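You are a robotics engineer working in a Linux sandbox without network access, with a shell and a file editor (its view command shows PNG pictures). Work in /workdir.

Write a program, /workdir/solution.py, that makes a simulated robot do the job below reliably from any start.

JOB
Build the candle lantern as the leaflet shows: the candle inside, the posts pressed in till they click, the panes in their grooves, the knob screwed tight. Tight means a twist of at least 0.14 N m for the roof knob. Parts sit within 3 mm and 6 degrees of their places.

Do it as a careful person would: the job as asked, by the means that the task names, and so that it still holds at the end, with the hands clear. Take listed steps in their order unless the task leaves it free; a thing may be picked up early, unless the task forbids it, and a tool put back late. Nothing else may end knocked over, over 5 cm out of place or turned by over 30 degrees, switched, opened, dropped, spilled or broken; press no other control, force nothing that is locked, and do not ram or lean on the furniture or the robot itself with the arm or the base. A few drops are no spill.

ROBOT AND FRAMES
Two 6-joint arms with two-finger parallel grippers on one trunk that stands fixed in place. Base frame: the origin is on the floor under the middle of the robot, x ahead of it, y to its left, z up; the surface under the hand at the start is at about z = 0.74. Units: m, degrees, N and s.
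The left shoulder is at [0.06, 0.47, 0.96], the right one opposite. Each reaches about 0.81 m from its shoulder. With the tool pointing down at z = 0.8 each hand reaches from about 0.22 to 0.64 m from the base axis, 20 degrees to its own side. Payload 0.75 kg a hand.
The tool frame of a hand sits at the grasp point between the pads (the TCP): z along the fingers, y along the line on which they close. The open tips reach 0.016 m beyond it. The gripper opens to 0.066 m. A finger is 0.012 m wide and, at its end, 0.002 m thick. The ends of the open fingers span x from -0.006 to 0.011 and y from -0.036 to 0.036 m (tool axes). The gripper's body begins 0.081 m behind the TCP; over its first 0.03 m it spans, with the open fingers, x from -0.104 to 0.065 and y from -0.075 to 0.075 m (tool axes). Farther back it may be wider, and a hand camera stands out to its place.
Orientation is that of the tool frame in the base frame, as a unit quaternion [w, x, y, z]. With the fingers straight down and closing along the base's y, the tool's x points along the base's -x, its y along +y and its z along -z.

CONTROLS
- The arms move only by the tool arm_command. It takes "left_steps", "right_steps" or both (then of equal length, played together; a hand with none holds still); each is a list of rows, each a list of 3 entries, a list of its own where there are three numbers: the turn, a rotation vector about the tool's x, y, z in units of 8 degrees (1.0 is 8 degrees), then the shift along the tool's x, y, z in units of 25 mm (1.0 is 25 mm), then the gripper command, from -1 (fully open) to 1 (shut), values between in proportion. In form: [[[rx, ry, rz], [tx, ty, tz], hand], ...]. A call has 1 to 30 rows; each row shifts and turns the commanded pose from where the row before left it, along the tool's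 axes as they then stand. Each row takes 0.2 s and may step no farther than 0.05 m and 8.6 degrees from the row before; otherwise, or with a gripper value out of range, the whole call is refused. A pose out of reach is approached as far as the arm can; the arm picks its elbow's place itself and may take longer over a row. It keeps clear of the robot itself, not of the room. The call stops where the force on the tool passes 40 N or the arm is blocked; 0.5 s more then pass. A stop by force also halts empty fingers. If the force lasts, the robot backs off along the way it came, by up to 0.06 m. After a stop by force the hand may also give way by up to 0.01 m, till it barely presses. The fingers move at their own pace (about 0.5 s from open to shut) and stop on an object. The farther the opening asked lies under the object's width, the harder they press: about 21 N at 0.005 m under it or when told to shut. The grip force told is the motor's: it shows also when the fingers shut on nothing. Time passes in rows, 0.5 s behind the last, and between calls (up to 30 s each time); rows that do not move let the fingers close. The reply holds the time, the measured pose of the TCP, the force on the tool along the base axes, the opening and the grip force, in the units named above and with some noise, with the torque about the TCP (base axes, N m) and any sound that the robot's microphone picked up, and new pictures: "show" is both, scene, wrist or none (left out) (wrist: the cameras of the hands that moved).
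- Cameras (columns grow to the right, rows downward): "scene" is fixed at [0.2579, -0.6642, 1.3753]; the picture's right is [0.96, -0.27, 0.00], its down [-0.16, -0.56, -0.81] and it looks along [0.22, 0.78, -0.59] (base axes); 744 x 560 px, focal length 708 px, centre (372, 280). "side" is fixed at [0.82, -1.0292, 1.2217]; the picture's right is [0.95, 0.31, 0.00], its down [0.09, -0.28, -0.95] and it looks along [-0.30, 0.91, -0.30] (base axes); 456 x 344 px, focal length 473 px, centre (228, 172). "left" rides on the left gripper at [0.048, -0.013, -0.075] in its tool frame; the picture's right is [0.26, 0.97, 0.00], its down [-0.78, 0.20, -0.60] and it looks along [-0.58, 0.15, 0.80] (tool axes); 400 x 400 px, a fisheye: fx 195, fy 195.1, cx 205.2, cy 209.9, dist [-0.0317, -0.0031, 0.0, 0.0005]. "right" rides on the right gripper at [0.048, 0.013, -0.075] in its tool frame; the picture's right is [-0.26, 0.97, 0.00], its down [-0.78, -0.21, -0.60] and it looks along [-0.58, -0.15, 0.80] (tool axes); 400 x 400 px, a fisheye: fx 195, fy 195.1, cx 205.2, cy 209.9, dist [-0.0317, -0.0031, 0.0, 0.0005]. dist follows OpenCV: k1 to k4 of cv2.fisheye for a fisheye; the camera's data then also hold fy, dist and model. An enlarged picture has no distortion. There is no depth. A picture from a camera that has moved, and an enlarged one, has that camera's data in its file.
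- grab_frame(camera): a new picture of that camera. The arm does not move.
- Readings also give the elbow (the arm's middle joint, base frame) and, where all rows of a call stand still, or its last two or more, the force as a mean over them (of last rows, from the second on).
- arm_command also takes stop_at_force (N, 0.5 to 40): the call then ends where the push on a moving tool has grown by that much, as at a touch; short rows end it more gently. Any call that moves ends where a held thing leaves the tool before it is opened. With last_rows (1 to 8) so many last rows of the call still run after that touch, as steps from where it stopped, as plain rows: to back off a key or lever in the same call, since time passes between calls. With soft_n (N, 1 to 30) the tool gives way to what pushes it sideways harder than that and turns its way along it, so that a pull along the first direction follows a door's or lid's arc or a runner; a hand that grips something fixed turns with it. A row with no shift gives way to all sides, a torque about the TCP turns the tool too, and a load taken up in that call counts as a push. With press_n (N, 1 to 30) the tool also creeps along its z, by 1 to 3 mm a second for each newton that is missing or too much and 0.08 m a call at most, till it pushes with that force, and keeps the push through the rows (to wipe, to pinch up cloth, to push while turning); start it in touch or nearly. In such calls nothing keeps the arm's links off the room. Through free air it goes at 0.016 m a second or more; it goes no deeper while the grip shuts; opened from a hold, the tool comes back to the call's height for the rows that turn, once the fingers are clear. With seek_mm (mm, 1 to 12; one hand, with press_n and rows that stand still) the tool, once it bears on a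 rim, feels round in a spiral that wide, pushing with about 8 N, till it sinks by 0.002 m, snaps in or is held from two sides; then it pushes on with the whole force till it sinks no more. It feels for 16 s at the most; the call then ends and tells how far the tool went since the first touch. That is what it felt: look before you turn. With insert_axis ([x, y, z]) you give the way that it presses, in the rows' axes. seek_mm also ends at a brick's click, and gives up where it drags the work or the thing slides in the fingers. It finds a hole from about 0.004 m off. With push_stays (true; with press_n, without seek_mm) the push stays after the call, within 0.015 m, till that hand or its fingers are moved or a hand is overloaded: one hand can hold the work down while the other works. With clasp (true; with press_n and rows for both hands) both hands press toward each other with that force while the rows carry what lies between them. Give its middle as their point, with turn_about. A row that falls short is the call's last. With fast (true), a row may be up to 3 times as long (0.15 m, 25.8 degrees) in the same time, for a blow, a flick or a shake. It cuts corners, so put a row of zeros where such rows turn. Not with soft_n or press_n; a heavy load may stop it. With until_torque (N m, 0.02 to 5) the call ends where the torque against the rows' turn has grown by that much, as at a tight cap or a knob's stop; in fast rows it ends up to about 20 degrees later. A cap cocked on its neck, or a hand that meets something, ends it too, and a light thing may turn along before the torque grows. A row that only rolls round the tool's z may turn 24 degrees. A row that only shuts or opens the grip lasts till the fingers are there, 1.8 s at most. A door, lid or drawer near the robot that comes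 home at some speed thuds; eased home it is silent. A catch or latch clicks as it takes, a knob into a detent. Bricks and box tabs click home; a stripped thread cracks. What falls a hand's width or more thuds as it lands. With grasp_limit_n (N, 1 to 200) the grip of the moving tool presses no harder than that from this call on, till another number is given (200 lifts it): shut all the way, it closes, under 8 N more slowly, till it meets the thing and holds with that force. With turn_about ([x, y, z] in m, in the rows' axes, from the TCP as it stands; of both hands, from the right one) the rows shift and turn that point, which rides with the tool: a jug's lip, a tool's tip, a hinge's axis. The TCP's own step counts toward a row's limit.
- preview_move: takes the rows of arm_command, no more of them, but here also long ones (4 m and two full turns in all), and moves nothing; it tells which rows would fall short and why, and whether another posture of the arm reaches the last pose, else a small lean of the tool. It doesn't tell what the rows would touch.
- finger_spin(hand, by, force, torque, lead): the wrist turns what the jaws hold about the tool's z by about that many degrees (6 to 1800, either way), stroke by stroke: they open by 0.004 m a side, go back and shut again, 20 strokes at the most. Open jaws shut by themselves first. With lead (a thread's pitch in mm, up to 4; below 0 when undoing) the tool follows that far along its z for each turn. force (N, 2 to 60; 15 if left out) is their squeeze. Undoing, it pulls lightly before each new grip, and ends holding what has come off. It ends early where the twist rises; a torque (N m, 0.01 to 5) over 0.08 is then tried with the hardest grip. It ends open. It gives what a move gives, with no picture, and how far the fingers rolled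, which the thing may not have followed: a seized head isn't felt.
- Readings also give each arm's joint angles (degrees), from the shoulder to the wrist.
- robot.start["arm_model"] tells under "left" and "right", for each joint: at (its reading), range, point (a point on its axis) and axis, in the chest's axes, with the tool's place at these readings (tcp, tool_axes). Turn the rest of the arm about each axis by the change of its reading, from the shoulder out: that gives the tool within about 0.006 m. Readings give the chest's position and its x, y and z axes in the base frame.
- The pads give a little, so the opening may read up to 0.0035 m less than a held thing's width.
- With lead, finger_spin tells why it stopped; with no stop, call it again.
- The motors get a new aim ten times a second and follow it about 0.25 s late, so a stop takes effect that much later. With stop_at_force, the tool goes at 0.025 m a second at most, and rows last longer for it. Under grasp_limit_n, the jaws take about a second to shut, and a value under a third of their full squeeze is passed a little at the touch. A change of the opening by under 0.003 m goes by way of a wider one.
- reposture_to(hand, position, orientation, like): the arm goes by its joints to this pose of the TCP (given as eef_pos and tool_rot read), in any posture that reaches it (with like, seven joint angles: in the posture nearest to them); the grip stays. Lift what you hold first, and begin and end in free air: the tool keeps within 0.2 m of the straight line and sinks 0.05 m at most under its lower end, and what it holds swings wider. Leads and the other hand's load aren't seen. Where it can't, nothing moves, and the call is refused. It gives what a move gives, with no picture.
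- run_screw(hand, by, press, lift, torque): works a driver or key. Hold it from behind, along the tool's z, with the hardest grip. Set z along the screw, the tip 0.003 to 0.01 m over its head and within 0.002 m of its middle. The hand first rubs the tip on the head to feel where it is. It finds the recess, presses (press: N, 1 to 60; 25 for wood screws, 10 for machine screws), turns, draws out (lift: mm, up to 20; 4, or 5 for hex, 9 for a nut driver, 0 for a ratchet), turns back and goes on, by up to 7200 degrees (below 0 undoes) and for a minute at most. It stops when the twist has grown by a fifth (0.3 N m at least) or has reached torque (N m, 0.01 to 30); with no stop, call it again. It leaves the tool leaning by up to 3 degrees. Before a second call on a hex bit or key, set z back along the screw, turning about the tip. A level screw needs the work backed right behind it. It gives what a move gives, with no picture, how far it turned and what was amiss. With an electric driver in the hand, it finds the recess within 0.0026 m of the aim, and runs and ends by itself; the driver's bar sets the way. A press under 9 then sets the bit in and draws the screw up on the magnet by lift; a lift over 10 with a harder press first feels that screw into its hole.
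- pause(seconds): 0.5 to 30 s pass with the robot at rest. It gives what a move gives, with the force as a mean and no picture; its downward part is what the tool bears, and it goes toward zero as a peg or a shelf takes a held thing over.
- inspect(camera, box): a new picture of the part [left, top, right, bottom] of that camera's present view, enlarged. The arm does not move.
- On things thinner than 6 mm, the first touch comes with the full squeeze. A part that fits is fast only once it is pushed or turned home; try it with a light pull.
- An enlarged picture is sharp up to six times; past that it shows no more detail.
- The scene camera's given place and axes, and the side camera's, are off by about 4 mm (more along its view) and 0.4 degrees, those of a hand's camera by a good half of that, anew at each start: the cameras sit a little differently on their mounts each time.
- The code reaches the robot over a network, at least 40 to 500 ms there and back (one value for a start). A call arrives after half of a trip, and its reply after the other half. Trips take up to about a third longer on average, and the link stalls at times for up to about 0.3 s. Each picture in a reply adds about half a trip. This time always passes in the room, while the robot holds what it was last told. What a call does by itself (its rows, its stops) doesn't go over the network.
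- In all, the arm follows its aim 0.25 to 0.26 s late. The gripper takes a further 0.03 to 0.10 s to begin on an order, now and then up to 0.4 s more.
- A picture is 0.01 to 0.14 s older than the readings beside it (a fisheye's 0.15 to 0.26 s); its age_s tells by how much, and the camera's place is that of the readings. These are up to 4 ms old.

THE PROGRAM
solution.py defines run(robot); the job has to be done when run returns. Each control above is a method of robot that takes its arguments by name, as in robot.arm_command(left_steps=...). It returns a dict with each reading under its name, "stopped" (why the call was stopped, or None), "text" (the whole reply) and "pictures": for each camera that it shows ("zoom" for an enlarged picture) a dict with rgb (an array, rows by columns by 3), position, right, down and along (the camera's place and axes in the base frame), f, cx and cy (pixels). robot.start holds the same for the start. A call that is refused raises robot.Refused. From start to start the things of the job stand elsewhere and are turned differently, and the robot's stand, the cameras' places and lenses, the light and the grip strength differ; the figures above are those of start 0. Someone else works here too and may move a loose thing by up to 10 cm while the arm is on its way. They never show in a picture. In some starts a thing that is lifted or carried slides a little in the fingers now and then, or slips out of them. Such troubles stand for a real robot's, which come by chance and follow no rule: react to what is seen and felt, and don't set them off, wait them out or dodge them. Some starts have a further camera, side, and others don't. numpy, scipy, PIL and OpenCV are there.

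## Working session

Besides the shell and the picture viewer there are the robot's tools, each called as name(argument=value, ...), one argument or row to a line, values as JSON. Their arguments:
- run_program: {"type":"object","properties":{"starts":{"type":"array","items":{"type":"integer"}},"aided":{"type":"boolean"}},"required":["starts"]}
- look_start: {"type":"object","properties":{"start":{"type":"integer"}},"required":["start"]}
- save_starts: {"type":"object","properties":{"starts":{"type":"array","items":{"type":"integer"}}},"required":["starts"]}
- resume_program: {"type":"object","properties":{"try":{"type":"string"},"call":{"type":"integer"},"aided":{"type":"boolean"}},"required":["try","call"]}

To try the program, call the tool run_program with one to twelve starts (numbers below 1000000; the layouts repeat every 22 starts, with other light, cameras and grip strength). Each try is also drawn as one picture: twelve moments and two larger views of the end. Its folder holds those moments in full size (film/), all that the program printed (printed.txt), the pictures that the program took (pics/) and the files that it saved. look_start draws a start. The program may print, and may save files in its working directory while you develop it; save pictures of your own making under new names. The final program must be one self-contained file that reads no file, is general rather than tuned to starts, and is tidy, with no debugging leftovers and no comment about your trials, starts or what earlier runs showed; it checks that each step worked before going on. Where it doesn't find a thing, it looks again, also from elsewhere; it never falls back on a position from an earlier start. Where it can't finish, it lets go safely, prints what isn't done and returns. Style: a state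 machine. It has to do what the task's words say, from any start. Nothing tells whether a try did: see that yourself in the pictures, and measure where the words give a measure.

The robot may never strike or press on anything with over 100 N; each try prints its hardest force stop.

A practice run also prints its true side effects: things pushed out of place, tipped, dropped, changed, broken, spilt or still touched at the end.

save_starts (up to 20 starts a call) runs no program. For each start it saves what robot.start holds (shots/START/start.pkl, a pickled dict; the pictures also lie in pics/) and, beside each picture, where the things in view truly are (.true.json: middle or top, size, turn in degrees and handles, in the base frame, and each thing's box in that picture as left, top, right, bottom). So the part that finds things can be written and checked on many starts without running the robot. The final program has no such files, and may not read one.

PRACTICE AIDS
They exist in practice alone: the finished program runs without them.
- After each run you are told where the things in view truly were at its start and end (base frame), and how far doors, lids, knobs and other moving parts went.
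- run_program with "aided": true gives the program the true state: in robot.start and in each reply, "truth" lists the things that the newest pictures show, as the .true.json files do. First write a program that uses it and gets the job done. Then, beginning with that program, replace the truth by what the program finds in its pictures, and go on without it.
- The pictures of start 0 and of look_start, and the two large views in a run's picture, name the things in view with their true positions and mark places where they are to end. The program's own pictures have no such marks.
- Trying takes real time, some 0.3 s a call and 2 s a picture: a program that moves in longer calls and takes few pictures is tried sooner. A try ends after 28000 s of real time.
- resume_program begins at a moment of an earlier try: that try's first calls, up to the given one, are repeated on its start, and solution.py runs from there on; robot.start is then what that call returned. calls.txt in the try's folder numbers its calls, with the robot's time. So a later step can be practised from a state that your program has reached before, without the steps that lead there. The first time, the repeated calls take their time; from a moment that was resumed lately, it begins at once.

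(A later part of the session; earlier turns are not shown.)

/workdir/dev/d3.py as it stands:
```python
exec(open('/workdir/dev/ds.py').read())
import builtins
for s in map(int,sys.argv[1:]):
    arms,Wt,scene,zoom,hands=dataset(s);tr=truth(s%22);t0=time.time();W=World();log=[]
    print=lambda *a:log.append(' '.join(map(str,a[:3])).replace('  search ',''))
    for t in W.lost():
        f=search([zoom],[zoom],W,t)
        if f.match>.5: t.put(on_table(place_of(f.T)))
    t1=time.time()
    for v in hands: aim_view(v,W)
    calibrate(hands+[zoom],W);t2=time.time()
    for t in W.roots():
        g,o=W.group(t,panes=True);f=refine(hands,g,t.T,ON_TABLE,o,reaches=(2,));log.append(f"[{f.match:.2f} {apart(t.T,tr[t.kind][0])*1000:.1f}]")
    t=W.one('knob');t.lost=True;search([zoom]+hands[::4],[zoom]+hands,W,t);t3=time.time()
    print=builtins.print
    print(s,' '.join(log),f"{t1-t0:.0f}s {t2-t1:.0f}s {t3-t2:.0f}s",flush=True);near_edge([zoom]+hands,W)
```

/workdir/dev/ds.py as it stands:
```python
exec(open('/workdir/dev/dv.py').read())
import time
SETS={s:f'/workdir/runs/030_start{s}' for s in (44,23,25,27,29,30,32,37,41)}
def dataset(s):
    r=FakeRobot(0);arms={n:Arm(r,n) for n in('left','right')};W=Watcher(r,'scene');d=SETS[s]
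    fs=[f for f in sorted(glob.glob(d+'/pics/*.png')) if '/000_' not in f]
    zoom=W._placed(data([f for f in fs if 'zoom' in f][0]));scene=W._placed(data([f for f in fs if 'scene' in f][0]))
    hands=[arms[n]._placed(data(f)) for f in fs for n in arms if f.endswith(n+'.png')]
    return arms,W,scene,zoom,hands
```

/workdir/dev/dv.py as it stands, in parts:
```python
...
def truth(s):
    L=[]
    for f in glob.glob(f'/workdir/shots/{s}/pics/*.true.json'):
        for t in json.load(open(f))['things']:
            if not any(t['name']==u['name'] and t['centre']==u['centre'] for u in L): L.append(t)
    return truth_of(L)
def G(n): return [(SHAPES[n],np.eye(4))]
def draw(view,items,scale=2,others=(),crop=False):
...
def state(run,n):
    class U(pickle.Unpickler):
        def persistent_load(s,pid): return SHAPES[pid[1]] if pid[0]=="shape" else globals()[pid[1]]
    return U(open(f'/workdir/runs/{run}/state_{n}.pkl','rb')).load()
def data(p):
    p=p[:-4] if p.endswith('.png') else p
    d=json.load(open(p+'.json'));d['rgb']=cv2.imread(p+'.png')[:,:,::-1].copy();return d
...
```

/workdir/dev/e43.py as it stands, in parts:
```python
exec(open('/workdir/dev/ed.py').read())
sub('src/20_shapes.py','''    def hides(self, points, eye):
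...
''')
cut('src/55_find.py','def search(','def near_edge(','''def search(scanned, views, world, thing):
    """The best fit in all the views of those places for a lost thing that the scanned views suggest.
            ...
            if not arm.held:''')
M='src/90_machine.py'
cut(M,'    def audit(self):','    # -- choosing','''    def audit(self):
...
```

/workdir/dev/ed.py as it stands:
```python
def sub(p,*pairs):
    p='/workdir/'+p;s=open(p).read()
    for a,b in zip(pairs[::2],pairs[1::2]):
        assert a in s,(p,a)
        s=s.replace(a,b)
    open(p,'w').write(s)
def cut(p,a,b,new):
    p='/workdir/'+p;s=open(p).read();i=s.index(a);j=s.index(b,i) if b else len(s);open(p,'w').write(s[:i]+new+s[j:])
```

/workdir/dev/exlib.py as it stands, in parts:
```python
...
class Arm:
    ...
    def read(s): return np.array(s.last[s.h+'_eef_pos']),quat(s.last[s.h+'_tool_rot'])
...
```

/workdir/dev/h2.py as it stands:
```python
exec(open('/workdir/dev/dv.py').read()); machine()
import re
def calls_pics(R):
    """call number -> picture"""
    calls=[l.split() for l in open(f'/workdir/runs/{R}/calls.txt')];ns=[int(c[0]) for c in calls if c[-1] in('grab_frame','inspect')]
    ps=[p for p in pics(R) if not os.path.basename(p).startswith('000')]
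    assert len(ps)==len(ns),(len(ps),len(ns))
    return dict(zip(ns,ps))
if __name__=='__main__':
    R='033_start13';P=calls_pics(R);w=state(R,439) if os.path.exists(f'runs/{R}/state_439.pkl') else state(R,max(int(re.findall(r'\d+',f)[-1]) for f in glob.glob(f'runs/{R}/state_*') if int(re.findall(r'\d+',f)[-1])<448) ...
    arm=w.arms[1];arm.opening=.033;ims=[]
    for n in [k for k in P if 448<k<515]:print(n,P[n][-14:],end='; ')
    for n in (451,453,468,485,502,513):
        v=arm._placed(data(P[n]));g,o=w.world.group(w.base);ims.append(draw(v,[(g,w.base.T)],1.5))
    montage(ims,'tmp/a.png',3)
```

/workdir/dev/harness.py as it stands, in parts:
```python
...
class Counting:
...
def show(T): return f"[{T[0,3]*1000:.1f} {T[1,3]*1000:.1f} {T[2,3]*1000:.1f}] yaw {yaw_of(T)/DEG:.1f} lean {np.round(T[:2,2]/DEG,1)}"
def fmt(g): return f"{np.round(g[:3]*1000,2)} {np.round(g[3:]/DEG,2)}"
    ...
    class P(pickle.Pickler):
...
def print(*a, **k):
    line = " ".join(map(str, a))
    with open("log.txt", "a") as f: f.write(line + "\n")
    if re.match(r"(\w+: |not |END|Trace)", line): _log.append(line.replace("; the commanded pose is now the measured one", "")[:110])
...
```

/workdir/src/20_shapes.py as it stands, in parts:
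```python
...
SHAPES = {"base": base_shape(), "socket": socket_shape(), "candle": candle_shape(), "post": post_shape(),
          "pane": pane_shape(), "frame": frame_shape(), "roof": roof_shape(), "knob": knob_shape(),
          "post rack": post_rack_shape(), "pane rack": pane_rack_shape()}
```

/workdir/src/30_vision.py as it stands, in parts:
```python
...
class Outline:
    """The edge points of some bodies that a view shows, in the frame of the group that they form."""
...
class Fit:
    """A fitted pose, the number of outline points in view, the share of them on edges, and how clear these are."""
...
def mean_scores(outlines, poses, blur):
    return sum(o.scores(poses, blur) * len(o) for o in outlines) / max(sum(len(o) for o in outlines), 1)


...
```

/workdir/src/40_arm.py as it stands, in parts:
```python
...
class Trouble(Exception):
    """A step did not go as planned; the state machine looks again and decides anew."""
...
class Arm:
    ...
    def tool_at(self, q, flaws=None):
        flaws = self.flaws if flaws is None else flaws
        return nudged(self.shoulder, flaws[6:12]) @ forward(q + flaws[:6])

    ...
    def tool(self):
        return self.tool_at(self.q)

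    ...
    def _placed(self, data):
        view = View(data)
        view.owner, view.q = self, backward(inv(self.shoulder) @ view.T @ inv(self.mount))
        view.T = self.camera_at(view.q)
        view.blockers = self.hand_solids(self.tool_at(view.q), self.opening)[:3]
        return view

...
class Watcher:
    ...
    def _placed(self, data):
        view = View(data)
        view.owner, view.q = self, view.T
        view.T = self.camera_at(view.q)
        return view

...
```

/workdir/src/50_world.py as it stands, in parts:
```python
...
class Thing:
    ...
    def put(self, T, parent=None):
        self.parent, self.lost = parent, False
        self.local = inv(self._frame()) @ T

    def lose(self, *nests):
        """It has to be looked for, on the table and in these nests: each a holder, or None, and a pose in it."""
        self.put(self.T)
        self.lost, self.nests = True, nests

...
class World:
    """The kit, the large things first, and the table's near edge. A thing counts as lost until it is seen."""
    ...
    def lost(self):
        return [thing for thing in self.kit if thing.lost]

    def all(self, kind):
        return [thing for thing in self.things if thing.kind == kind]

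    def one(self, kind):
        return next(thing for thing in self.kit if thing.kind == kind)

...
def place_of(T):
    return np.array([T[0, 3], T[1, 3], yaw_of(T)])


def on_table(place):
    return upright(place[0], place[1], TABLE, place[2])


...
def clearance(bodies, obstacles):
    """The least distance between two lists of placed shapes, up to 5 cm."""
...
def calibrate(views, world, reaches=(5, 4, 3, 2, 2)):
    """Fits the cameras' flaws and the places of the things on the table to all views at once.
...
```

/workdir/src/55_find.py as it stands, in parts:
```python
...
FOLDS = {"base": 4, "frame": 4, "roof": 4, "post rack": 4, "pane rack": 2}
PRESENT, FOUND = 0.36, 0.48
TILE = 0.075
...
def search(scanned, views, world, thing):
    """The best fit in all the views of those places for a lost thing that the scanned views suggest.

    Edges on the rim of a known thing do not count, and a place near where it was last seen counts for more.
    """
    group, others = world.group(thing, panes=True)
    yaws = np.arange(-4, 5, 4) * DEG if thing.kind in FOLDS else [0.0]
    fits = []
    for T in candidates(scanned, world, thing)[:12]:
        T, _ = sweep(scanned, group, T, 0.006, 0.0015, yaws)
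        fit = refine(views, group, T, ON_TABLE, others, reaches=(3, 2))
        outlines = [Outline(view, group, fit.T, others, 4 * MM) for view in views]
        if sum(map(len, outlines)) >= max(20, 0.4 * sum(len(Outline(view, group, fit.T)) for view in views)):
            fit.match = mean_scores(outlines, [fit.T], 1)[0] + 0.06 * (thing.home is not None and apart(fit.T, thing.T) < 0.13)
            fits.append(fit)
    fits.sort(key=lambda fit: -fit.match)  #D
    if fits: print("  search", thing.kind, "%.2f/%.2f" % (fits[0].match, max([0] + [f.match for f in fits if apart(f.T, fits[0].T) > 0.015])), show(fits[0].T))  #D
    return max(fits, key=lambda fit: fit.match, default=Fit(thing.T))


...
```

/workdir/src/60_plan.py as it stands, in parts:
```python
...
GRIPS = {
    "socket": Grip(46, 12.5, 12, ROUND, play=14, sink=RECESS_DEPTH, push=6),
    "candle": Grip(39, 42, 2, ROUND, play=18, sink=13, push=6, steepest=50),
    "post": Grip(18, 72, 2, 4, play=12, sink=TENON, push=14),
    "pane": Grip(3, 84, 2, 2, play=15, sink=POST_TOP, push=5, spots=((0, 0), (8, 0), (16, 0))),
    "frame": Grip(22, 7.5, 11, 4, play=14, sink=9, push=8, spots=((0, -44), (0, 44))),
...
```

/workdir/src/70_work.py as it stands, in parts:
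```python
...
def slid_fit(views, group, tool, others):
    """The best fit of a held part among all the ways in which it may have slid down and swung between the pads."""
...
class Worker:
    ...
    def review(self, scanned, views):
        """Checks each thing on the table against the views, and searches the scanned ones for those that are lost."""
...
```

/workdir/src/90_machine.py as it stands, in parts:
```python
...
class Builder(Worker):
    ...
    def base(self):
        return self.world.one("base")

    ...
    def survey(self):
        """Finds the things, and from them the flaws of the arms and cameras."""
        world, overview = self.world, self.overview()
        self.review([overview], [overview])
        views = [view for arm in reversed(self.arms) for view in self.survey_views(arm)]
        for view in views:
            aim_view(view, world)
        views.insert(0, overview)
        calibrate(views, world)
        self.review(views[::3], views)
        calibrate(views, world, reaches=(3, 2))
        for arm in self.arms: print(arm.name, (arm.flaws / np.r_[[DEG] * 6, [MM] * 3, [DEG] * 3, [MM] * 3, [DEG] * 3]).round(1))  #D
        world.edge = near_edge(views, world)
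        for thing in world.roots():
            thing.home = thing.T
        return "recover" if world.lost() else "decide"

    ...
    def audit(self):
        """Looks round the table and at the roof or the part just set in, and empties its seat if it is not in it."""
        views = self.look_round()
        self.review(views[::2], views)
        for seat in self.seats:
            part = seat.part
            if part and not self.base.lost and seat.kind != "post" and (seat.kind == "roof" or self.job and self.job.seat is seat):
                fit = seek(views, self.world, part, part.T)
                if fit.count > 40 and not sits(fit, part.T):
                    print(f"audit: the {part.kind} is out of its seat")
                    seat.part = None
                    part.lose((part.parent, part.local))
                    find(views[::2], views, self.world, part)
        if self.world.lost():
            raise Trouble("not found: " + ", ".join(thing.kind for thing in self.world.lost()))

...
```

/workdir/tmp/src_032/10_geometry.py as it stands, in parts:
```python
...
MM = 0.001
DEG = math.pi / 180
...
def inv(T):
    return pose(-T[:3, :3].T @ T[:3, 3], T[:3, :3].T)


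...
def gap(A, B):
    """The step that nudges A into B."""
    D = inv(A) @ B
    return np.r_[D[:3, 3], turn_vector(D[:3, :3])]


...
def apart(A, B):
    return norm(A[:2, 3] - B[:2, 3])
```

```bash
cd /workdir && cat > dev/h3.py <<'E'
__name__='x';exec(open('/workdir/dev/h2.py').read())
import time
R='033_start7';w=state(R,296);arm=w.arms[0];arm.opening=.0022
G0=inv(GRIPS['pane'].tool(20*DEG,GRIPS['pane'].ways[1]))
for names in (['337_left'],['339_left','340_zoom'],['344_left','345_zoom'],['353_left','354_zoom']):
    views=[arm._placed(data(f'runs/{R}/pics/{n}.png')) for n in names];tool=arm.tool_at(views[0].q);t=time.time()
    f=slid_fit(views,[(SHAPES['pane'],G0)],tool,[]);print('%.2f %.2f'%(f.support,f.match),fmt(gap(tool,f.T)),'%.1fs'%(time.time()-t))
R='033_start16';P=calls_pics(R);w=state(R,67);views=[]
for n in P:
    if 67<n<88:
        c=P[n].split('_')[-1][:-4]
        if c=='zoom': views.append(w.scene._placed(data(P[n])))
        elif c!='scene': a=w.arms[c=='right'];views.append(a._placed(data(P[n])))
t=w.world.one('socket');t.lose();search(views[::2],views,w.world,t)
t.home=None;search(views[::2],views,w.world,t)
E
python3 dev/h3.py; python3 dev/d3.py 44 23 25 27 2>&1 | cut -c1-330
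```

```text
0.97 0.62 [ 0.03 -0.4   1.25] [-0.01 -0.47  0.25] 0.8s
0.95 0.63 [ 7.52 -0.63 16.42] [  0.28 -13.77   0.11] 0.7s
0.87 0.58 [ 7.48 -0.65 16.07] [  0.65 -13.77   0.1 ] 0.7s
0.93 0.58 [ 6.97 -0.6  15.72] [  0.7  -17.75   0.04] 0.7s
  search socket 0.74/0.31 [314.2 44.4 739.9] yaw 0.2 lean [-0. -0.]
  search socket 0.68/0.31 [314.2 44.4 739.9] yaw 0.2 lean [-0. -0.]
44 base 0.80/0.36 frame 0.82/0.41 roof 0.70/0.38 post rack 0.70/0.57 pane rack 0.57/0.45 candle 0.76/0.44 socket 0.71/0.44 knob 0.59/0.44 [0.67 4.4] [0.66 2.7] [0.62 3.1] [0.60 5.0] [0.55 4.5] [0.75 4.2] [0.77 4.0] [0.62 4.2] knob 0.62/0.31 22s 7s 3s
  edge 0.244 0.79 0.25
23 base 0.76/0.40 frame 0.80/0.42 roof 0.64/0.44 post rack 0.64/0.46 pane rack 0.56/0.36 candle 0.75/0.41 socket 0.79/0.51 knob 0.62/0.58 [0.66 4.3] [0.63 3.0] [0.63 3.9] [0.61 3.2] [0.53 4.5] [0.73 3.1] [0.76 3.0] [0.57 3.5] knob 0.56/0.35 21s 6s 3s
  edge 0.251 0.81 0.32
25 base 0.80/0.40 frame 0.77/0.42 roof 0.70/0.49 post rack 0.68/0.47 pane rack 0.63/0.42 candle 0.79/0.51 socket 0.78/0.54 knob 0.66/0.43 [0.66 3.1] [0.68 2.3] [0.65 3.8] [0.60 2.9] [0.57 3.5] [0.76 0.9] [0.75 2.7] [0.58 3.6] knob 0.59/0.32 19s 6s 3s
  edge 0.25 0.84 0.25
27 base 0.80/0.35 frame 0.79/0.41 roof 0.70/0.39 post rack 0.64/0.50 pane rack 0.55/0.41 candle 0.79/0.39 socket 0.76/0.60 knob 0.58/0.57 [0.67 3.7] [0.67 3.3] [0.65 4.0] [0.59 3.4] [0.52 3.5] [0.75 3.6] [0.69 3.8] [0.50 96.7] knob 0.58/0.32 20s 6s 3s
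  edge 0.246 0.83 0.29
```

```bash
cd /workdir && cat > dev/d4.py <<'E'
exec(open('/workdir/dev/ds.py').read())
arms,Wt,scene,zoom,hands=dataset(27);tr=truth(27%22);W=World()
for t in W.lost():
    f=search([zoom],[zoom],W,t)
    if f.match>.5: t.put(on_table(place_of(f.T)))
print(show(tr['knob'][0]))
cv2.imwrite('tmp/a.png',draw(zoom,[(G('knob'),W.one('knob').T),(G('socket'),W.one('socket').T)],1.3))
E
python3 dev/d4.py | tail -3
```

```text
  search socket 0.76/0.60 [313.3 97.7 740.0] yaw 0.0 lean [-0.  0.]
  search knob 0.58/0.57 [347.8 -124.0 740.0] yaw -0.0 lean [-0.  0.]
[355.0 -25.0 740.0] yaw 180.0 lean [0. 0.]
```

View /workdir/tmp/a.png

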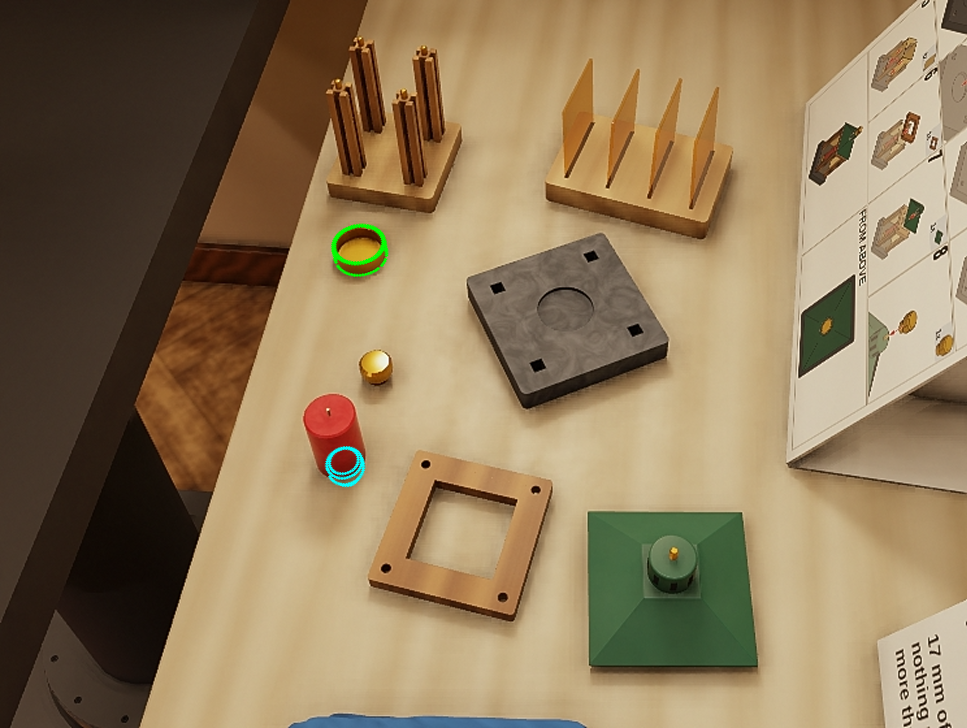

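```bash
cd /workdir && cat > dev/e44.py <<'E'
exec(open('/workdir/dev/ed.py').read())
sub('src/55_find.py','''        if sum(map(len, outlines)) >= max(20, 0.4 * sum(len(Outline(view, group, fit.T)) for view in views)):
            fit.match = mean_scores(outlines, [fit.T], 1)[0] + 0.06 * (thing.home is not None and apart(fit.T, thing.T) < 0.13)
            fits.append(fit)
''','''        shown = sum(map(len, outlines)) >= max(20, 0.4 * sum(len(Outline(view, group, fit.T)) for view in views))
        if shown and clearance([(thing.shape, fit.T)], others) > -3 * MM:
            near = thing.home is not None and apart(fit.T, thing.T) < 0.13
            fits.append(Fit(fit.T, fit.count, fit.support, mean_scores(outlines, [fit.T], 1)[0] + 0.06 * near))
''')
sub('src/90_machine.py','''        calibrate(views, world)
        self.review(views[::3], views)
''','''        calibrate(views, world)
        for kind in ("socket", "knob"):
            world.one(kind).lose()
        self.review(views[::3], views)
''')
E
python3 dev/e44.py; python3 dev/d3.py 27 29 30 32 37 41 2>&1 | grep -v edge | cut -c1-330; python3 build.py dev/y2.py
```

```text
27 base 0.80/0.35 frame 0.79/0.41 roof 0.70/0.39 post rack 0.64/0.50 pane rack 0.55/0.41 candle 0.79/0.39 socket 0.76/0.60 knob 0.57/0.49 [0.67 3.7] [0.67 3.3] [0.65 4.0] [0.59 3.4] [0.52 3.4] [0.76 3.6] [0.69 3.8] [0.58 4.0] knob 0.58/0.32 20s 7s 3s
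29 base 0.75/0.36 frame 0.74/0.39 roof 0.66/0.43 post rack 0.71/0.49 pane rack 0.62/0.50 candle 0.80/0.42 socket 0.77/0.53 knob 0.62/0.30 [0.67 2.3] [0.66 2.0] [0.65 1.9] [0.59 3.1] [0.55 3.1] [0.76 1.2] [0.75 2.0] [0.57 2.0] knob 0.58/0.31 20s 7s 3s
30 base 0.75/0.36 frame 0.79/0.38 roof 0.67/0.39 post rack 0.65/0.42 pane rack 0.55/0.43 candle 0.78/0.44 socket 0.74/0.49 knob 0.51/0.49 [0.69 7.9] [0.66 6.4] [0.66 8.0] [0.62 8.3] [0.54 10.3] [0.77 8.7] [0.76 5.8] [0.62 6.9] knob 0.60/0.32 23s 8s 3s
32 base 0.79/0.35 frame 0.81/0.37 roof 0.63/0.43 post rack 0.67/0.45 pane rack 0.55/0.41 candle 0.77/0.43 socket 0.78/0.41 knob 0.73/0.38 [0.65 10.5] [0.68 7.4] [0.64 9.3] [0.62 10.0] [0.51 11.8] [0.72 9.0] [0.77 9.5] [0.57 5.8] knob 0.61/0.33 22s 6s 3s
37 base 0.77/0.36 frame 0.76/0.40 roof 0.72/0.42 post rack 0.67/0.53 pane rack 0.58/0.47 candle 0.80/0.40 socket 0.78/0.46 knob 0.61/0.33 [0.65 1.1] [0.64 1.3] [0.62 2.0] [0.57 2.0] [0.54 2.0] [0.71 1.4] [0.74 0.8] [0.51 1.7] knob 0.54/0.27 21s 7s 3s
41 base 0.78/0.41 frame 0.83/0.44 roof 0.64/0.40 post rack 0.70/0.52 pane rack 0.54/0.42 candle 0.74/0.51 socket 0.68/0.50 knob 0.61/0.52 [0.68 4.0] [0.66 5.3] [0.65 5.3] [0.61 5.1] [0.54 4.6] [0.63 5.0] [0.77 5.3] [0.58 5.1] knob 0.59/0.33 19s 6s 3s
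```

```bash
cd /workdir && cat > dev/e45.py <<'E'
exec(open('/workdir/dev/ed.py').read())
sub('src/55_find.py','PRESENT, FOUND = 0.36, 0.48','PRESENT, FOUND = 0.36, 0.45')
sub('src/90_machine.py','''        for kind in ("socket", "knob"):
            world.one(kind).lose()
''','''        for thing in world.all("socket") + world.all("knob"):
            thing.lose((None, thing.T))
''','''        if self.world.lost():
            raise Trouble("not found''','''        if self.base.lost or self.world.lost() and self.troubles < 3:
            raise Trouble("not found''')
E
python3 dev/e45.py; python3 build.py dev/y2.py
```

```text
(no output)
```

run_program(
  starts=[36,39,40,63,24,33,38,51],
  aided=true,
)

```text
start 36: the program ran to its end; ended at 1238 s after 635 calls; force stops 0; side effects: none; picture: runs/034_start36/film.png
truly, at the start (base frame, m): lantern base middle [0.484, 0.031, 0.752], turned -77.0 degrees; candle socket middle [0.296, -0.21, 0.748], turned -68.0 degrees; red pillar candle middle [0.326, 0.07, 0.771], turned -125.0 degrees; amber glass pane middle [0.527, 0.183, 0.796], turned -78.0 degrees; amber glass pane middle [0.568, 0.192, 0.796], turned -78.0 degrees; amber glass pane middle [0.608, 0.2, 0.796], turned -78.0 degrees; amber glass pane middle [0.644, 0.208, 0.796], turned -78.0 degrees; top frame middle [0.439, -0.159, 0.746], turned -96.0 degrees; lantern roof middle [0.601, -0.168, 0.772], turned 175.0 degrees; lantern post middle [0.342, 0.221, 0.809], turned -54.0 degrees; lantern post middle [0.377, 0.172, 0.809], turned -54.0 degrees; lantern post middle [0.39, 0.256, 0.809], turned -54.0 degrees; lantern post middle [0.425, 0.208, 0.809], turned -54.0 degrees; roof knob middle [0.662, 0.094,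 0.751], turned -39.0 degrees; post rack middle [0.383, 0.214, 0.75], turned -54.0 degrees; pane rack middle [0.587, 0.196, 0.752], turned -78.0 degrees
truly, at the end (base frame, m): lantern base middle [0.343, 0.043, 0.752], turned -91.0 degrees; candle socket middle [0.343, 0.043, 0.768], turned -164.0 degrees; red pillar candle middle [0.342, 0.043, 0.794], turned -142.0 degrees; amber glass pane middle [0.342, -0.001, 0.814], turned -1.0 degrees; amber glass pane middle [0.387, 0.043, 0.814], turned -91.0 degrees; amber glass pane middle [0.299, 0.044, 0.814], turned -91.0 degrees; amber glass pane middle [0.344, 0.087, 0.814], turned -1.0 degrees; top frame middle [0.343, 0.044, 0.872], turned -91.0 degrees; lantern roof middle [0.342, 0.044, 0.903], turned 178.0 degrees; lantern post middle [0.386, -0.002, 0.814], turned -91.0 degrees; lantern post middle [0.388, 0.086, 0.814], turned -1.0 degrees; lantern post middle [0.298, 0.0, 0.814], turned -91.0 degrees; lantern post middle [0.3, 0.088, 0.814], turned -91.0 degrees; roof knob middle [0.342, 0.044, 0.938], turned 48.0 degrees; post rack middle [0.383, 0.215, 0.75], turned -54.0 degrees; blue t-shirt middle [0.529, -0.8, 0.742], its own corners (two of the hem, then the upper outer ends) [[0.297, -0.966, 0.742], [0.297, -0.633, 0.742], [0.643, -0.547, 0.743], [0.644, -1.052, 0.743]], the middle of its top edge [0.731, -0.8, 0.742], 100% lying open
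carry: the right arm stopped in row 7 (right hand): the held thing left the tool
END filled 13 calls 635 t 1237.1 cpu 68

start 39: the program ran to its end; ended at 1229 s after 551 calls; force stops 0; side effects: none; picture: runs/034_start39/film.png
truly, at the start (base frame, m): lantern base middle [0.447, 0.016, 0.752], turned -98.0 degrees; candle socket middle [0.315, 0.024, 0.748], turned -34.0 degrees; red pillar candle middle [0.3, -0.053, 0.771], turned -44.0 degrees; amber glass pane middle [0.516, 0.21, 0.796], turned -65.0 degrees; amber glass pane middle [0.554, 0.228, 0.796], turned -65.0 degrees; amber glass pane middle [0.591, 0.245, 0.796], turned -65.0 degrees; amber glass pane middle [0.624, 0.26, 0.796], turned -65.0 degrees; top frame middle [0.35, -0.185, 0.746], turned 112.0 degrees; lantern roof middle [0.515, -0.178, 0.772], turned -100.0 degrees; lantern post middle [0.316, 0.253, 0.809], turned -84.0 degrees; lantern post middle [0.323, 0.193, 0.809], turned -84.0 degrees; lantern post middle [0.376, 0.259, 0.809], turned -84.0 degrees; lantern post middle [0.382, 0.2, 0.809], turned -84.0 degrees; roof knob middle [0.614, 0.107, 0.751], turned 46.0 degrees; post rack middle [0.349, 0.226, 0.75], turned -84.0 degrees; pane rack middle [0.571, 0.236, 0.752], turned -65.0 degrees
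truly, at the end (base frame, m): lantern base middle [0.411, 0.092, 0.752], turned -71.0 degrees; candle socket middle [0.411, 0.092, 0.768], turned -22.0 degrees; red pillar candle middle [0.412, 0.092, 0.794], turned -32.0 degrees; amber glass pane middle [0.425, 0.05, 0.814], turned 19.0 degrees; amber glass pane middle [0.453, 0.106, 0.814], turned -71.0 degrees; amber glass pane middle [0.37, 0.078, 0.814], turned -71.0 degrees; amber glass pane middle [0.397, 0.133, 0.814], turned 19.0 degrees; top frame middle [0.411, 0.093, 0.872], turned 109.0 degrees; lantern roof middle [0.41, 0.093, 0.903], turned 18.0 degrees; lantern post middle [0.467, 0.065, 0.814], turned -161.0 degrees; lantern post middle [0.439, 0.148, 0.814], turned -71.0 degrees; lantern post middle [0.383, 0.036, 0.814], turned -161.0 degrees; lantern post middle [0.355, 0.12, 0.814], turned -161.0 degrees; roof knob middle [0.41, 0.093, 0.938], turned -133.0 degrees; post rack middle [0.348, 0.227, 0.75], turned -83.0 degrees; blue t-shirt middle [0.528, -0.8, 0.742], its own corners (two of the hem, then the upper outer ends) [[0.297, -0.967, 0.742], [0.297, -0.634, 0.742], [0.643, -0.548, 0.743], [0.643, -1.052, 0.743]], the middle of its top edge [0.731, -0.8, 0.742], 100% lying open
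END filled 13 calls 551 t 1227.9 cpu 55

start 40: the program ran to its end; ended at 1371 s after 638 calls; force stops 0; side effects: none; picture: runs/034_start40/film.png
truly, at the start (base frame, m): lantern base middle [0.495, 0.023, 0.752], turned 111.0 degrees; candle socket middle [0.309, 0.053, 0.748], turned -160.0 degrees; red pillar candle middle [0.302, -0.157, 0.771], turned -30.0 degrees; amber glass pane middle [0.502, 0.27, 0.796], turned -119.0 degrees; amber glass pane middle [0.539, 0.25, 0.796], turned -119.0 degrees; amber glass pane middle [0.574, 0.23, 0.796], turned -119.0 degrees; amber glass pane middle [0.607, 0.212, 0.796], turned -119.0 degrees; top frame middle [0.425, -0.145, 0.746], turned -79.0 degrees; lantern roof middle [0.584, -0.148, 0.772], turned 92.0 degrees; lantern post middle [0.326, 0.271, 0.809], turned -91.0 degrees; lantern post middle [0.325, 0.211, 0.809], turned -91.0 degrees; lantern post middle [0.386, 0.27, 0.809], turned -91.0 degrees; lantern post middle [0.385, 0.21, 0.809], turned -91.0 degrees; roof knob middle [0.287, -0.014, 0.751], turned 74.0 degrees; post rack middle [0.355, 0.241, 0.75], turned -91.0 degrees; pane rack middle [0.556, 0.241, 0.752], turned -119.0 degrees
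truly, at the end (base frame, m): lantern base middle [0.415, 0.088, 0.752], turned 110.0 degrees; candle socket middle [0.415, 0.089, 0.768], turned -153.0 degrees; red pillar candle middle [0.415, 0.088, 0.794], turned -76.0 degrees; amber glass pane middle [0.431, 0.046, 0.814], turned -160.0 degrees; amber glass pane middle [0.455, 0.104, 0.814], turned 110.0 degrees; amber glass pane middle [0.374, 0.072, 0.814], turned 110.0 degrees; amber glass pane middle [0.4, 0.13, 0.814], turned -160.0 degrees; top frame middle [0.415, 0.089, 0.872], turned -160.0 degrees; lantern roof middle [0.415, 0.089, 0.903], turned 111.0 degrees; lantern post middle [0.471, 0.062, 0.814], turned -160.0 degrees; lantern post middle [0.389, 0.032, 0.814], turned -160.0 degrees; lantern post middle [0.441, 0.145, 0.814], turned -160.0 degrees; lantern post middle [0.358, 0.114, 0.814], turned -159.0 degrees; roof knob middle [0.415, 0.089, 0.938], turned -113.0 degrees; post rack middle [0.352, 0.245, 0.75], turned -92.0 degrees; blue t-shirt middle [0.528, -0.8, 0.742], its own corners (two of the hem, then the upper outer ends) [[0.297, -0.967, 0.742], [0.297, -0.634, 0.742], [0.643, -0.548, 0.743], [0.643, -1.052, 0.743]], the middle of its top edge [0.731, -0.8, 0.742], 100% lying open
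align: the candle does not come to rest over its place
align: the pane does not come to rest over its place
retry: pane 1
END filled 13 calls 638 t 1370.3 cpu 64

start 63: the program ran to its end; ended at 1185 s after 556 calls; force stops 0; side effects: none; picture: runs/034_start63/film.png
truly, at the start (base frame, m): lantern base middle [0.528, 0.041, 0.752], turned 94.0 degrees; candle socket middle [0.341, -0.195, 0.748], turned 142.0 degrees; red pillar candle middle [0.573, -0.237, 0.771], turned 85.0 degrees; amber glass pane middle [0.482, 0.213, 0.796], turned -66.0 degrees; amber glass pane middle [0.521, 0.23, 0.796], turned -66.0 degrees; amber glass pane middle [0.558, 0.246, 0.796], turned -66.0 degrees; amber glass pane middle [0.592, 0.261, 0.796], turned -66.0 degrees; top frame middle [0.452, -0.136, 0.746], turned -86.0 degrees; lantern roof middle [0.592, -0.133, 0.772], turned -86.0 degrees; lantern post middle [0.297, 0.141, 0.809], turned -72.0 degrees; lantern post middle [0.316, 0.084, 0.809], turned -72.0 degrees; lantern post middle [0.355, 0.159, 0.809], turned -72.0 degrees; lantern post middle [0.373, 0.102, 0.809], turned -72.0 degrees; roof knob middle [0.308, 0.004, 0.751], turned -161.0 degrees; post rack middle [0.335, 0.121, 0.75], turned -72.0 degrees; pane rack middle [0.538, 0.237, 0.752], turned -66.0 degrees
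truly, at the end (base frame, m): lantern base middle [0.308, -0.001, 0.752], turned 93.0 degrees; candle socket middle [0.308, 0.0, 0.768], turned 85.0 degrees; red pillar candle middle [0.308, 0.0, 0.794], turned 118.0 degrees; amber glass pane middle [0.489, 0.211, 0.805], turned -65.0 degrees; amber glass pane middle [0.523, 0.229, 0.796], turned -66.0 degrees; amber glass pane middle [0.558, 0.245, 0.796], turned -66.0 degrees; amber glass pane middle [0.596, 0.261, 0.796], turned -66.0 degrees; top frame middle [0.452, -0.136, 0.746], turned -86.0 degrees; lantern roof middle [0.592, -0.133, 0.772], turned -86.0 degrees; lantern post middle [0.354, -0.042, 0.814], turned -87.0 degrees; lantern post middle [0.349, 0.045, 0.814], turned -86.0 degrees; lantern post middle [0.267, -0.048, 0.814], turned -87.0 degrees; lantern post middle [0.262, 0.04, 0.814], turned -87.0 degrees; roof knob middle [0.313, -0.114, 0.751], turned -141.0 degrees; blue t-shirt middle [0.528, -0.8, 0.742], its own corners (two of the hem, then the upper outer ends) [[0.297, -0.967, 0.742], [0.297, -0.634, 0.742], [0.643, -0.548, 0.743], [0.643, -1.052, 0.743]], the middle of its top edge [0.731, -0.8, 0.742], 100% lying open; post rack middle [0.333, 0.149, 0.75], turned -73.0 degrees
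recover: not found: base, post rack
align: the base is not where it was
align: the base is not where it was
not done: pane, pane, pane, pane, frame, roof, knob
END filled 6 calls 556 t 1184.4 cpu 290

start 24: the program ran to its end; ended at 1046 s after 486 calls; force stops 0; side effects: none; picture: runs/034_start24/film.png
truly, at the start (base frame, m): lantern base middle [0.442, 0.034, 0.752], turned 68.0 degrees; candle socket middle [0.299, -0.071, 0.748], turned 113.0 degrees; red pillar candle middle [0.295, -0.246, 0.771], turned -87.0 degrees; amber glass pane middle [0.532, 0.209, 0.796], turned -76.0 degrees; amber glass pane middle [0.574, 0.219, 0.796], turned -76.0 degrees; amber glass pane middle [0.613, 0.228, 0.796], turned -76.0 degrees; amber glass pane middle [0.649, 0.237, 0.796], turned -76.0 degrees; top frame middle [0.464, -0.138, 0.746], turned -1.0 degrees; lantern roof middle [0.615, -0.168, 0.772], turned -163.0 degrees; lantern post middle [0.3, 0.224, 0.809], turned -65.0 degrees; lantern post middle [0.325, 0.169, 0.809], turned -65.0 degrees; lantern post middle [0.355, 0.249, 0.809], turned -65.0 degrees; lantern post middle [0.38, 0.195, 0.809], turned -65.0 degrees; roof knob middle [0.645, 0.032, 0.751], turned -47.0 degrees; post rack middle [0.34, 0.209, 0.75], turned -65.0 degrees; pane rack middle [0.592, 0.223, 0.752], turned -76.0 degrees
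truly, at the end (base frame, m): lantern base middle [0.377, 0.063, 0.752], turned 96.0 degrees; candle socket middle [0.377, 0.063, 0.768], turned -170.0 degrees; red pillar candle middle [0.377, 0.064, 0.794], turned -6.0 degrees; amber glass pane middle [0.381, 0.019, 0.814], turned 6.0 degrees; amber glass pane middle [0.42, 0.068, 0.814], turned -84.0 degrees; amber glass pane middle [0.333, 0.058, 0.814], turned -84.0 degrees; amber glass pane middle [0.607, 0.122, 0.754], turned -95.0 degrees; top frame middle [0.464, -0.138, 0.746], turned -1.0 degrees; lantern roof middle [0.615, -0.168, 0.772], turned -163.0 degrees; lantern post middle [0.425, 0.023, 0.814], turned -85.0 degrees; lantern post middle [0.416, 0.111, 0.814], turned -84.0 degrees; lantern post middle [0.337, 0.015, 0.814], turned -84.0 degrees; lantern post middle [0.329, 0.102, 0.814], turned -84.0 degrees; roof knob middle [0.645, 0.032, 0.751], turned -47.0 degrees; post rack middle [0.339, 0.211, 0.75], turned -66.0 degrees; blue t-shirt middle [0.528, -0.8, 0.742], its own corners (two of the hem, then the upper outer ends) [[0.297, -0.967, 0.742], [0.297, -0.634, 0.742], [0.643, -0.548, 0.743], [0.643, -1.052, 0.743]], the middle of its top edge [0.731, -0.8, 0.742], 100% lying open
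decide: no way found to go on with the pane
decide: no way found to go on with the pane
decide: no way found to go on with the pane
not done: pane, frame, roof, knob
END filled 9 calls 486 t 1045.3 cpu 66

start 33: the program ran to its end; ended at 1052 s after 579 calls; force stops 0; side effects: none; picture: runs/034_start33/film.png
truly, at the start (base frame, m): lantern base middle [0.497, 0.036, 0.752], turned 17.0 degrees; candle socket middle [0.289, 0.06, 0.748], turned -154.0 degrees; red pillar candle middle [0.343, -0.07, 0.771], turned -114.0 degrees; amber glass pane middle [0.475, 0.251, 0.796], turned -109.0 degrees; amber glass pane middle [0.515, 0.237, 0.796], turned -109.0 degrees; amber glass pane middle [0.553, 0.224, 0.796], turned -109.0 degrees; amber glass pane middle [0.588, 0.212, 0.796], turned -109.0 degrees; top frame middle [0.445, -0.157, 0.746], turned -86.0 degrees; lantern roof middle [0.585, -0.137, 0.772], turned -86.0 degrees; lantern post middle [0.32, 0.267, 0.809], turned -109.0 degrees; lantern post middle [0.301, 0.211, 0.809], turned -109.0 degrees; lantern post middle [0.377, 0.248, 0.809], turned -109.0 degrees; lantern post middle [0.357, 0.191, 0.809], turned -109.0 degrees; roof knob middle [0.621, 0.056, 0.751], turned 113.0 degrees; post rack middle [0.339, 0.229, 0.75], turned -109.0 degrees; pane rack middle [0.533, 0.231, 0.752], turned -109.0 degrees
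truly, at the end (base frame, m): lantern base middle [0.406, 0.078, 0.752], turned 16.0 degrees; candle socket middle [0.407, 0.077, 0.768], turned -143.0 degrees; red pillar candle middle [0.407, 0.078, 0.794], turned -80.0 degrees; amber glass pane middle [0.418, 0.036, 0.814], turned 16.0 degrees; amber glass pane middle [0.449, 0.09, 0.814], turned -74.0 degrees; amber glass pane middle [0.363, 0.066, 0.814], turned -74.0 degrees; amber glass pane middle [0.394, 0.121, 0.814], turned 16.0 degrees; top frame middle [0.406, 0.078, 0.872], turned -164.0 degrees; lantern roof middle [0.405, 0.078, 0.903], turned -75.0 degrees; lantern post middle [0.461, 0.048, 0.814], turned -164.0 degrees; lantern post middle [0.376, 0.023, 0.814], turned -164.0 degrees; lantern post middle [0.436, 0.132, 0.814], turned -164.0 degrees; lantern post middle [0.352, 0.108, 0.814], turned -164.0 degrees; roof knob middle [0.405, 0.078, 0.938], turned -139.0 degrees; post rack middle [0.336, 0.231, 0.75], turned -109.0 degrees; blue t-shirt middle [0.529, -0.8, 0.742], its own corners (two of the hem, then the upper outer ends) [[0.297, -0.966, 0.742], [0.297, -0.633, 0.742], [0.643, -0.547, 0.743], [0.644, -1.052, 0.743]], the middle of its top edge [0.731, -0.8, 0.742], 100% lying open
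fetch: the socket is not where it was
retry: post 1
retry: post 2
END filled 13 calls 579 t 1051.7 cpu 69

start 38: the program ran to its end; ended at 1656 s after 892 calls; force stops 0; side effects: none; picture: runs/034_start38/film.png
truly, at the start (base frame, m): lantern base middle [0.559, 0.032, 0.752], turned -40.0 degrees; candle socket middle [0.355, -0.005, 0.748], turned -70.0 degrees; red pillar candle middle [0.335, -0.24, 0.771], turned -7.0 degrees; amber glass pane middle [0.47, 0.221, 0.796], turned -87.0 degrees; amber glass pane middle [0.512, 0.223, 0.796], turned -87.0 degrees; amber glass pane middle [0.552, 0.225, 0.796], turned -87.0 degrees; amber glass pane middle [0.59, 0.227, 0.796], turned -87.0 degrees; top frame middle [0.458, -0.154, 0.746], turned 103.0 degrees; lantern roof middle [0.597, -0.14, 0.772], turned -90.0 degrees; lantern post middle [0.343, 0.167, 0.809], turned -125.0 degrees; lantern post middle [0.308, 0.117, 0.809], turned -125.0 degrees; lantern post middle [0.392, 0.132, 0.809], turned -125.0 degrees; lantern post middle [0.357, 0.083, 0.809], turned -125.0 degrees; roof knob middle [0.68, 0.317, 0.751], turned 0.0 degrees; pane rack middle [0.531, 0.224, 0.752], turned -87.0 degrees; post rack middle [0.35, 0.125, 0.75], turned -125.0 degrees
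truly, at the end (base frame, m): lantern base middle [0.324, -0.001, 0.752], turned -82.0 degrees; candle socket middle [0.324, -0.001, 0.768], turned -133.0 degrees; red pillar candle middle [0.324, -0.001, 0.794], turned 11.0 degrees; amber glass pane middle [0.33, -0.044, 0.814], turned 8.0 degrees; amber glass pane middle [0.367, 0.006, 0.814], turned -82.0 degrees; amber glass pane middle [0.281, -0.006, 0.814], turned -82.0 degrees; amber glass pane middle [0.317, 0.042, 0.814], turned 8.0 degrees; top frame middle [0.324, -0.001, 0.872], turned -172.0 degrees; lantern roof middle [0.323, -0.001, 0.903], turned -83.0 degrees; lantern post middle [0.374, -0.038, 0.814], turned -172.0 degrees; lantern post middle [0.287, -0.051, 0.814], turned -172.0 degrees; lantern post middle [0.361, 0.049, 0.814], turned -172.0 degrees; lantern post middle [0.274, 0.036, 0.814], turned -172.0 degrees; roof knob middle [0.323, -0.001, 0.938], turned 160.0 degrees; blue t-shirt middle [0.528, -0.8, 0.742], its own corners (two of the hem, then the upper outer ends) [[0.297, -0.967, 0.742], [0.297, -0.634, 0.742], [0.643, -0.548, 0.743], [0.643, -1.052, 0.743]], the middle of its top edge [0.731, -0.8, 0.742], 100% lying open; post rack middle [0.353, 0.154, 0.75], turned -120.0 degrees
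align: the pane does not come to rest over its place
align: the pane does not come to rest over its place
retry: pane 1
fetch: the right arm stopped in row 9 (right hand): the held thing left the tool
END filled 13 calls 892 t 1655.7 cpu 87

start 51: the program ran to its end; ended at 1445 s after 623 calls; force stops 0; side effects: none; picture: runs/034_start51/film.png
truly, at the start (base frame, m): lantern base middle [0.405, -0.007, 0.752], turned 4.0 degrees; candle socket middle [0.285, -0.063, 0.748], turned 171.0 degrees; red pillar candle middle [0.309, -0.195, 0.771], turned 155.0 degrees; amber glass pane middle [0.536, 0.175, 0.796], turned -92.0 degrees; amber glass pane middle [0.579, 0.174, 0.796], turned -92.0 degrees; amber glass pane middle [0.619, 0.173, 0.796], turned -92.0 degrees; amber glass pane middle [0.656, 0.172, 0.796], turned -92.0 degrees; top frame middle [0.447, -0.195, 0.746], turned -175.0 degrees; lantern roof middle [0.606, -0.075, 0.772], turned 71.0 degrees; lantern post middle [0.353, 0.205, 0.809], turned -125.0 degrees; lantern post middle [0.319, 0.156, 0.809], turned -125.0 degrees; lantern post middle [0.402, 0.171, 0.809], turned -125.0 degrees; lantern post middle [0.368, 0.121, 0.809], turned -125.0 degrees; roof knob middle [0.61, 0.077, 0.751], turned -123.0 degrees; post rack middle [0.36, 0.163, 0.75], turned -125.0 degrees; pane rack middle [0.597, 0.174, 0.752], turned -92.0 degrees
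truly, at the end (base frame, m): lantern base middle [0.33, -0.013, 0.752], turned -15.0 degrees; candle socket middle [0.33, -0.013, 0.768], turned 174.0 degrees; red pillar candle middle [0.33, -0.013, 0.794], turned 177.0 degrees; amber glass pane middle [0.319, -0.056, 0.814], turned -15.0 degrees; amber glass pane middle [0.373, -0.024, 0.814], turned -105.0 degrees; amber glass pane middle [0.287, -0.002, 0.814], turned -105.0 degrees; amber glass pane middle [0.341, 0.03, 0.814], turned -15.0 degrees; top frame middle [0.329, -0.012, 0.872], turned -105.0 degrees; lantern roof middle [0.329, -0.011, 0.903], turned 75.0 degrees; lantern post middle [0.361, -0.066, 0.814], turned -104.0 degrees; lantern post middle [0.276, -0.044, 0.814], turned 165.0 degrees; lantern post middle [0.383, 0.019, 0.814], turned -105.0 degrees; lantern post middle [0.298, 0.041, 0.814], turned -104.0 degrees; roof knob middle [0.329, -0.011, 0.938], turned -38.0 degrees; blue t-shirt middle [0.528, -0.8, 0.742], its own corners (two of the hem, then the upper outer ends) [[0.297, -0.967, 0.742], [0.297, -0.634, 0.742], [0.643, -0.548, 0.743], [0.643, -1.052, 0.743]], the middle of its top edge [0.731, -0.8, 0.742], 100% lying open; post rack middle [0.358, 0.165, 0.75], turned -124.0 degrees
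fetch: the right arm stopped in row 10 (right hand): the held thing left the tool
retry: post 1
END filled 13 calls 623 t 1444.5 cpu 78
```

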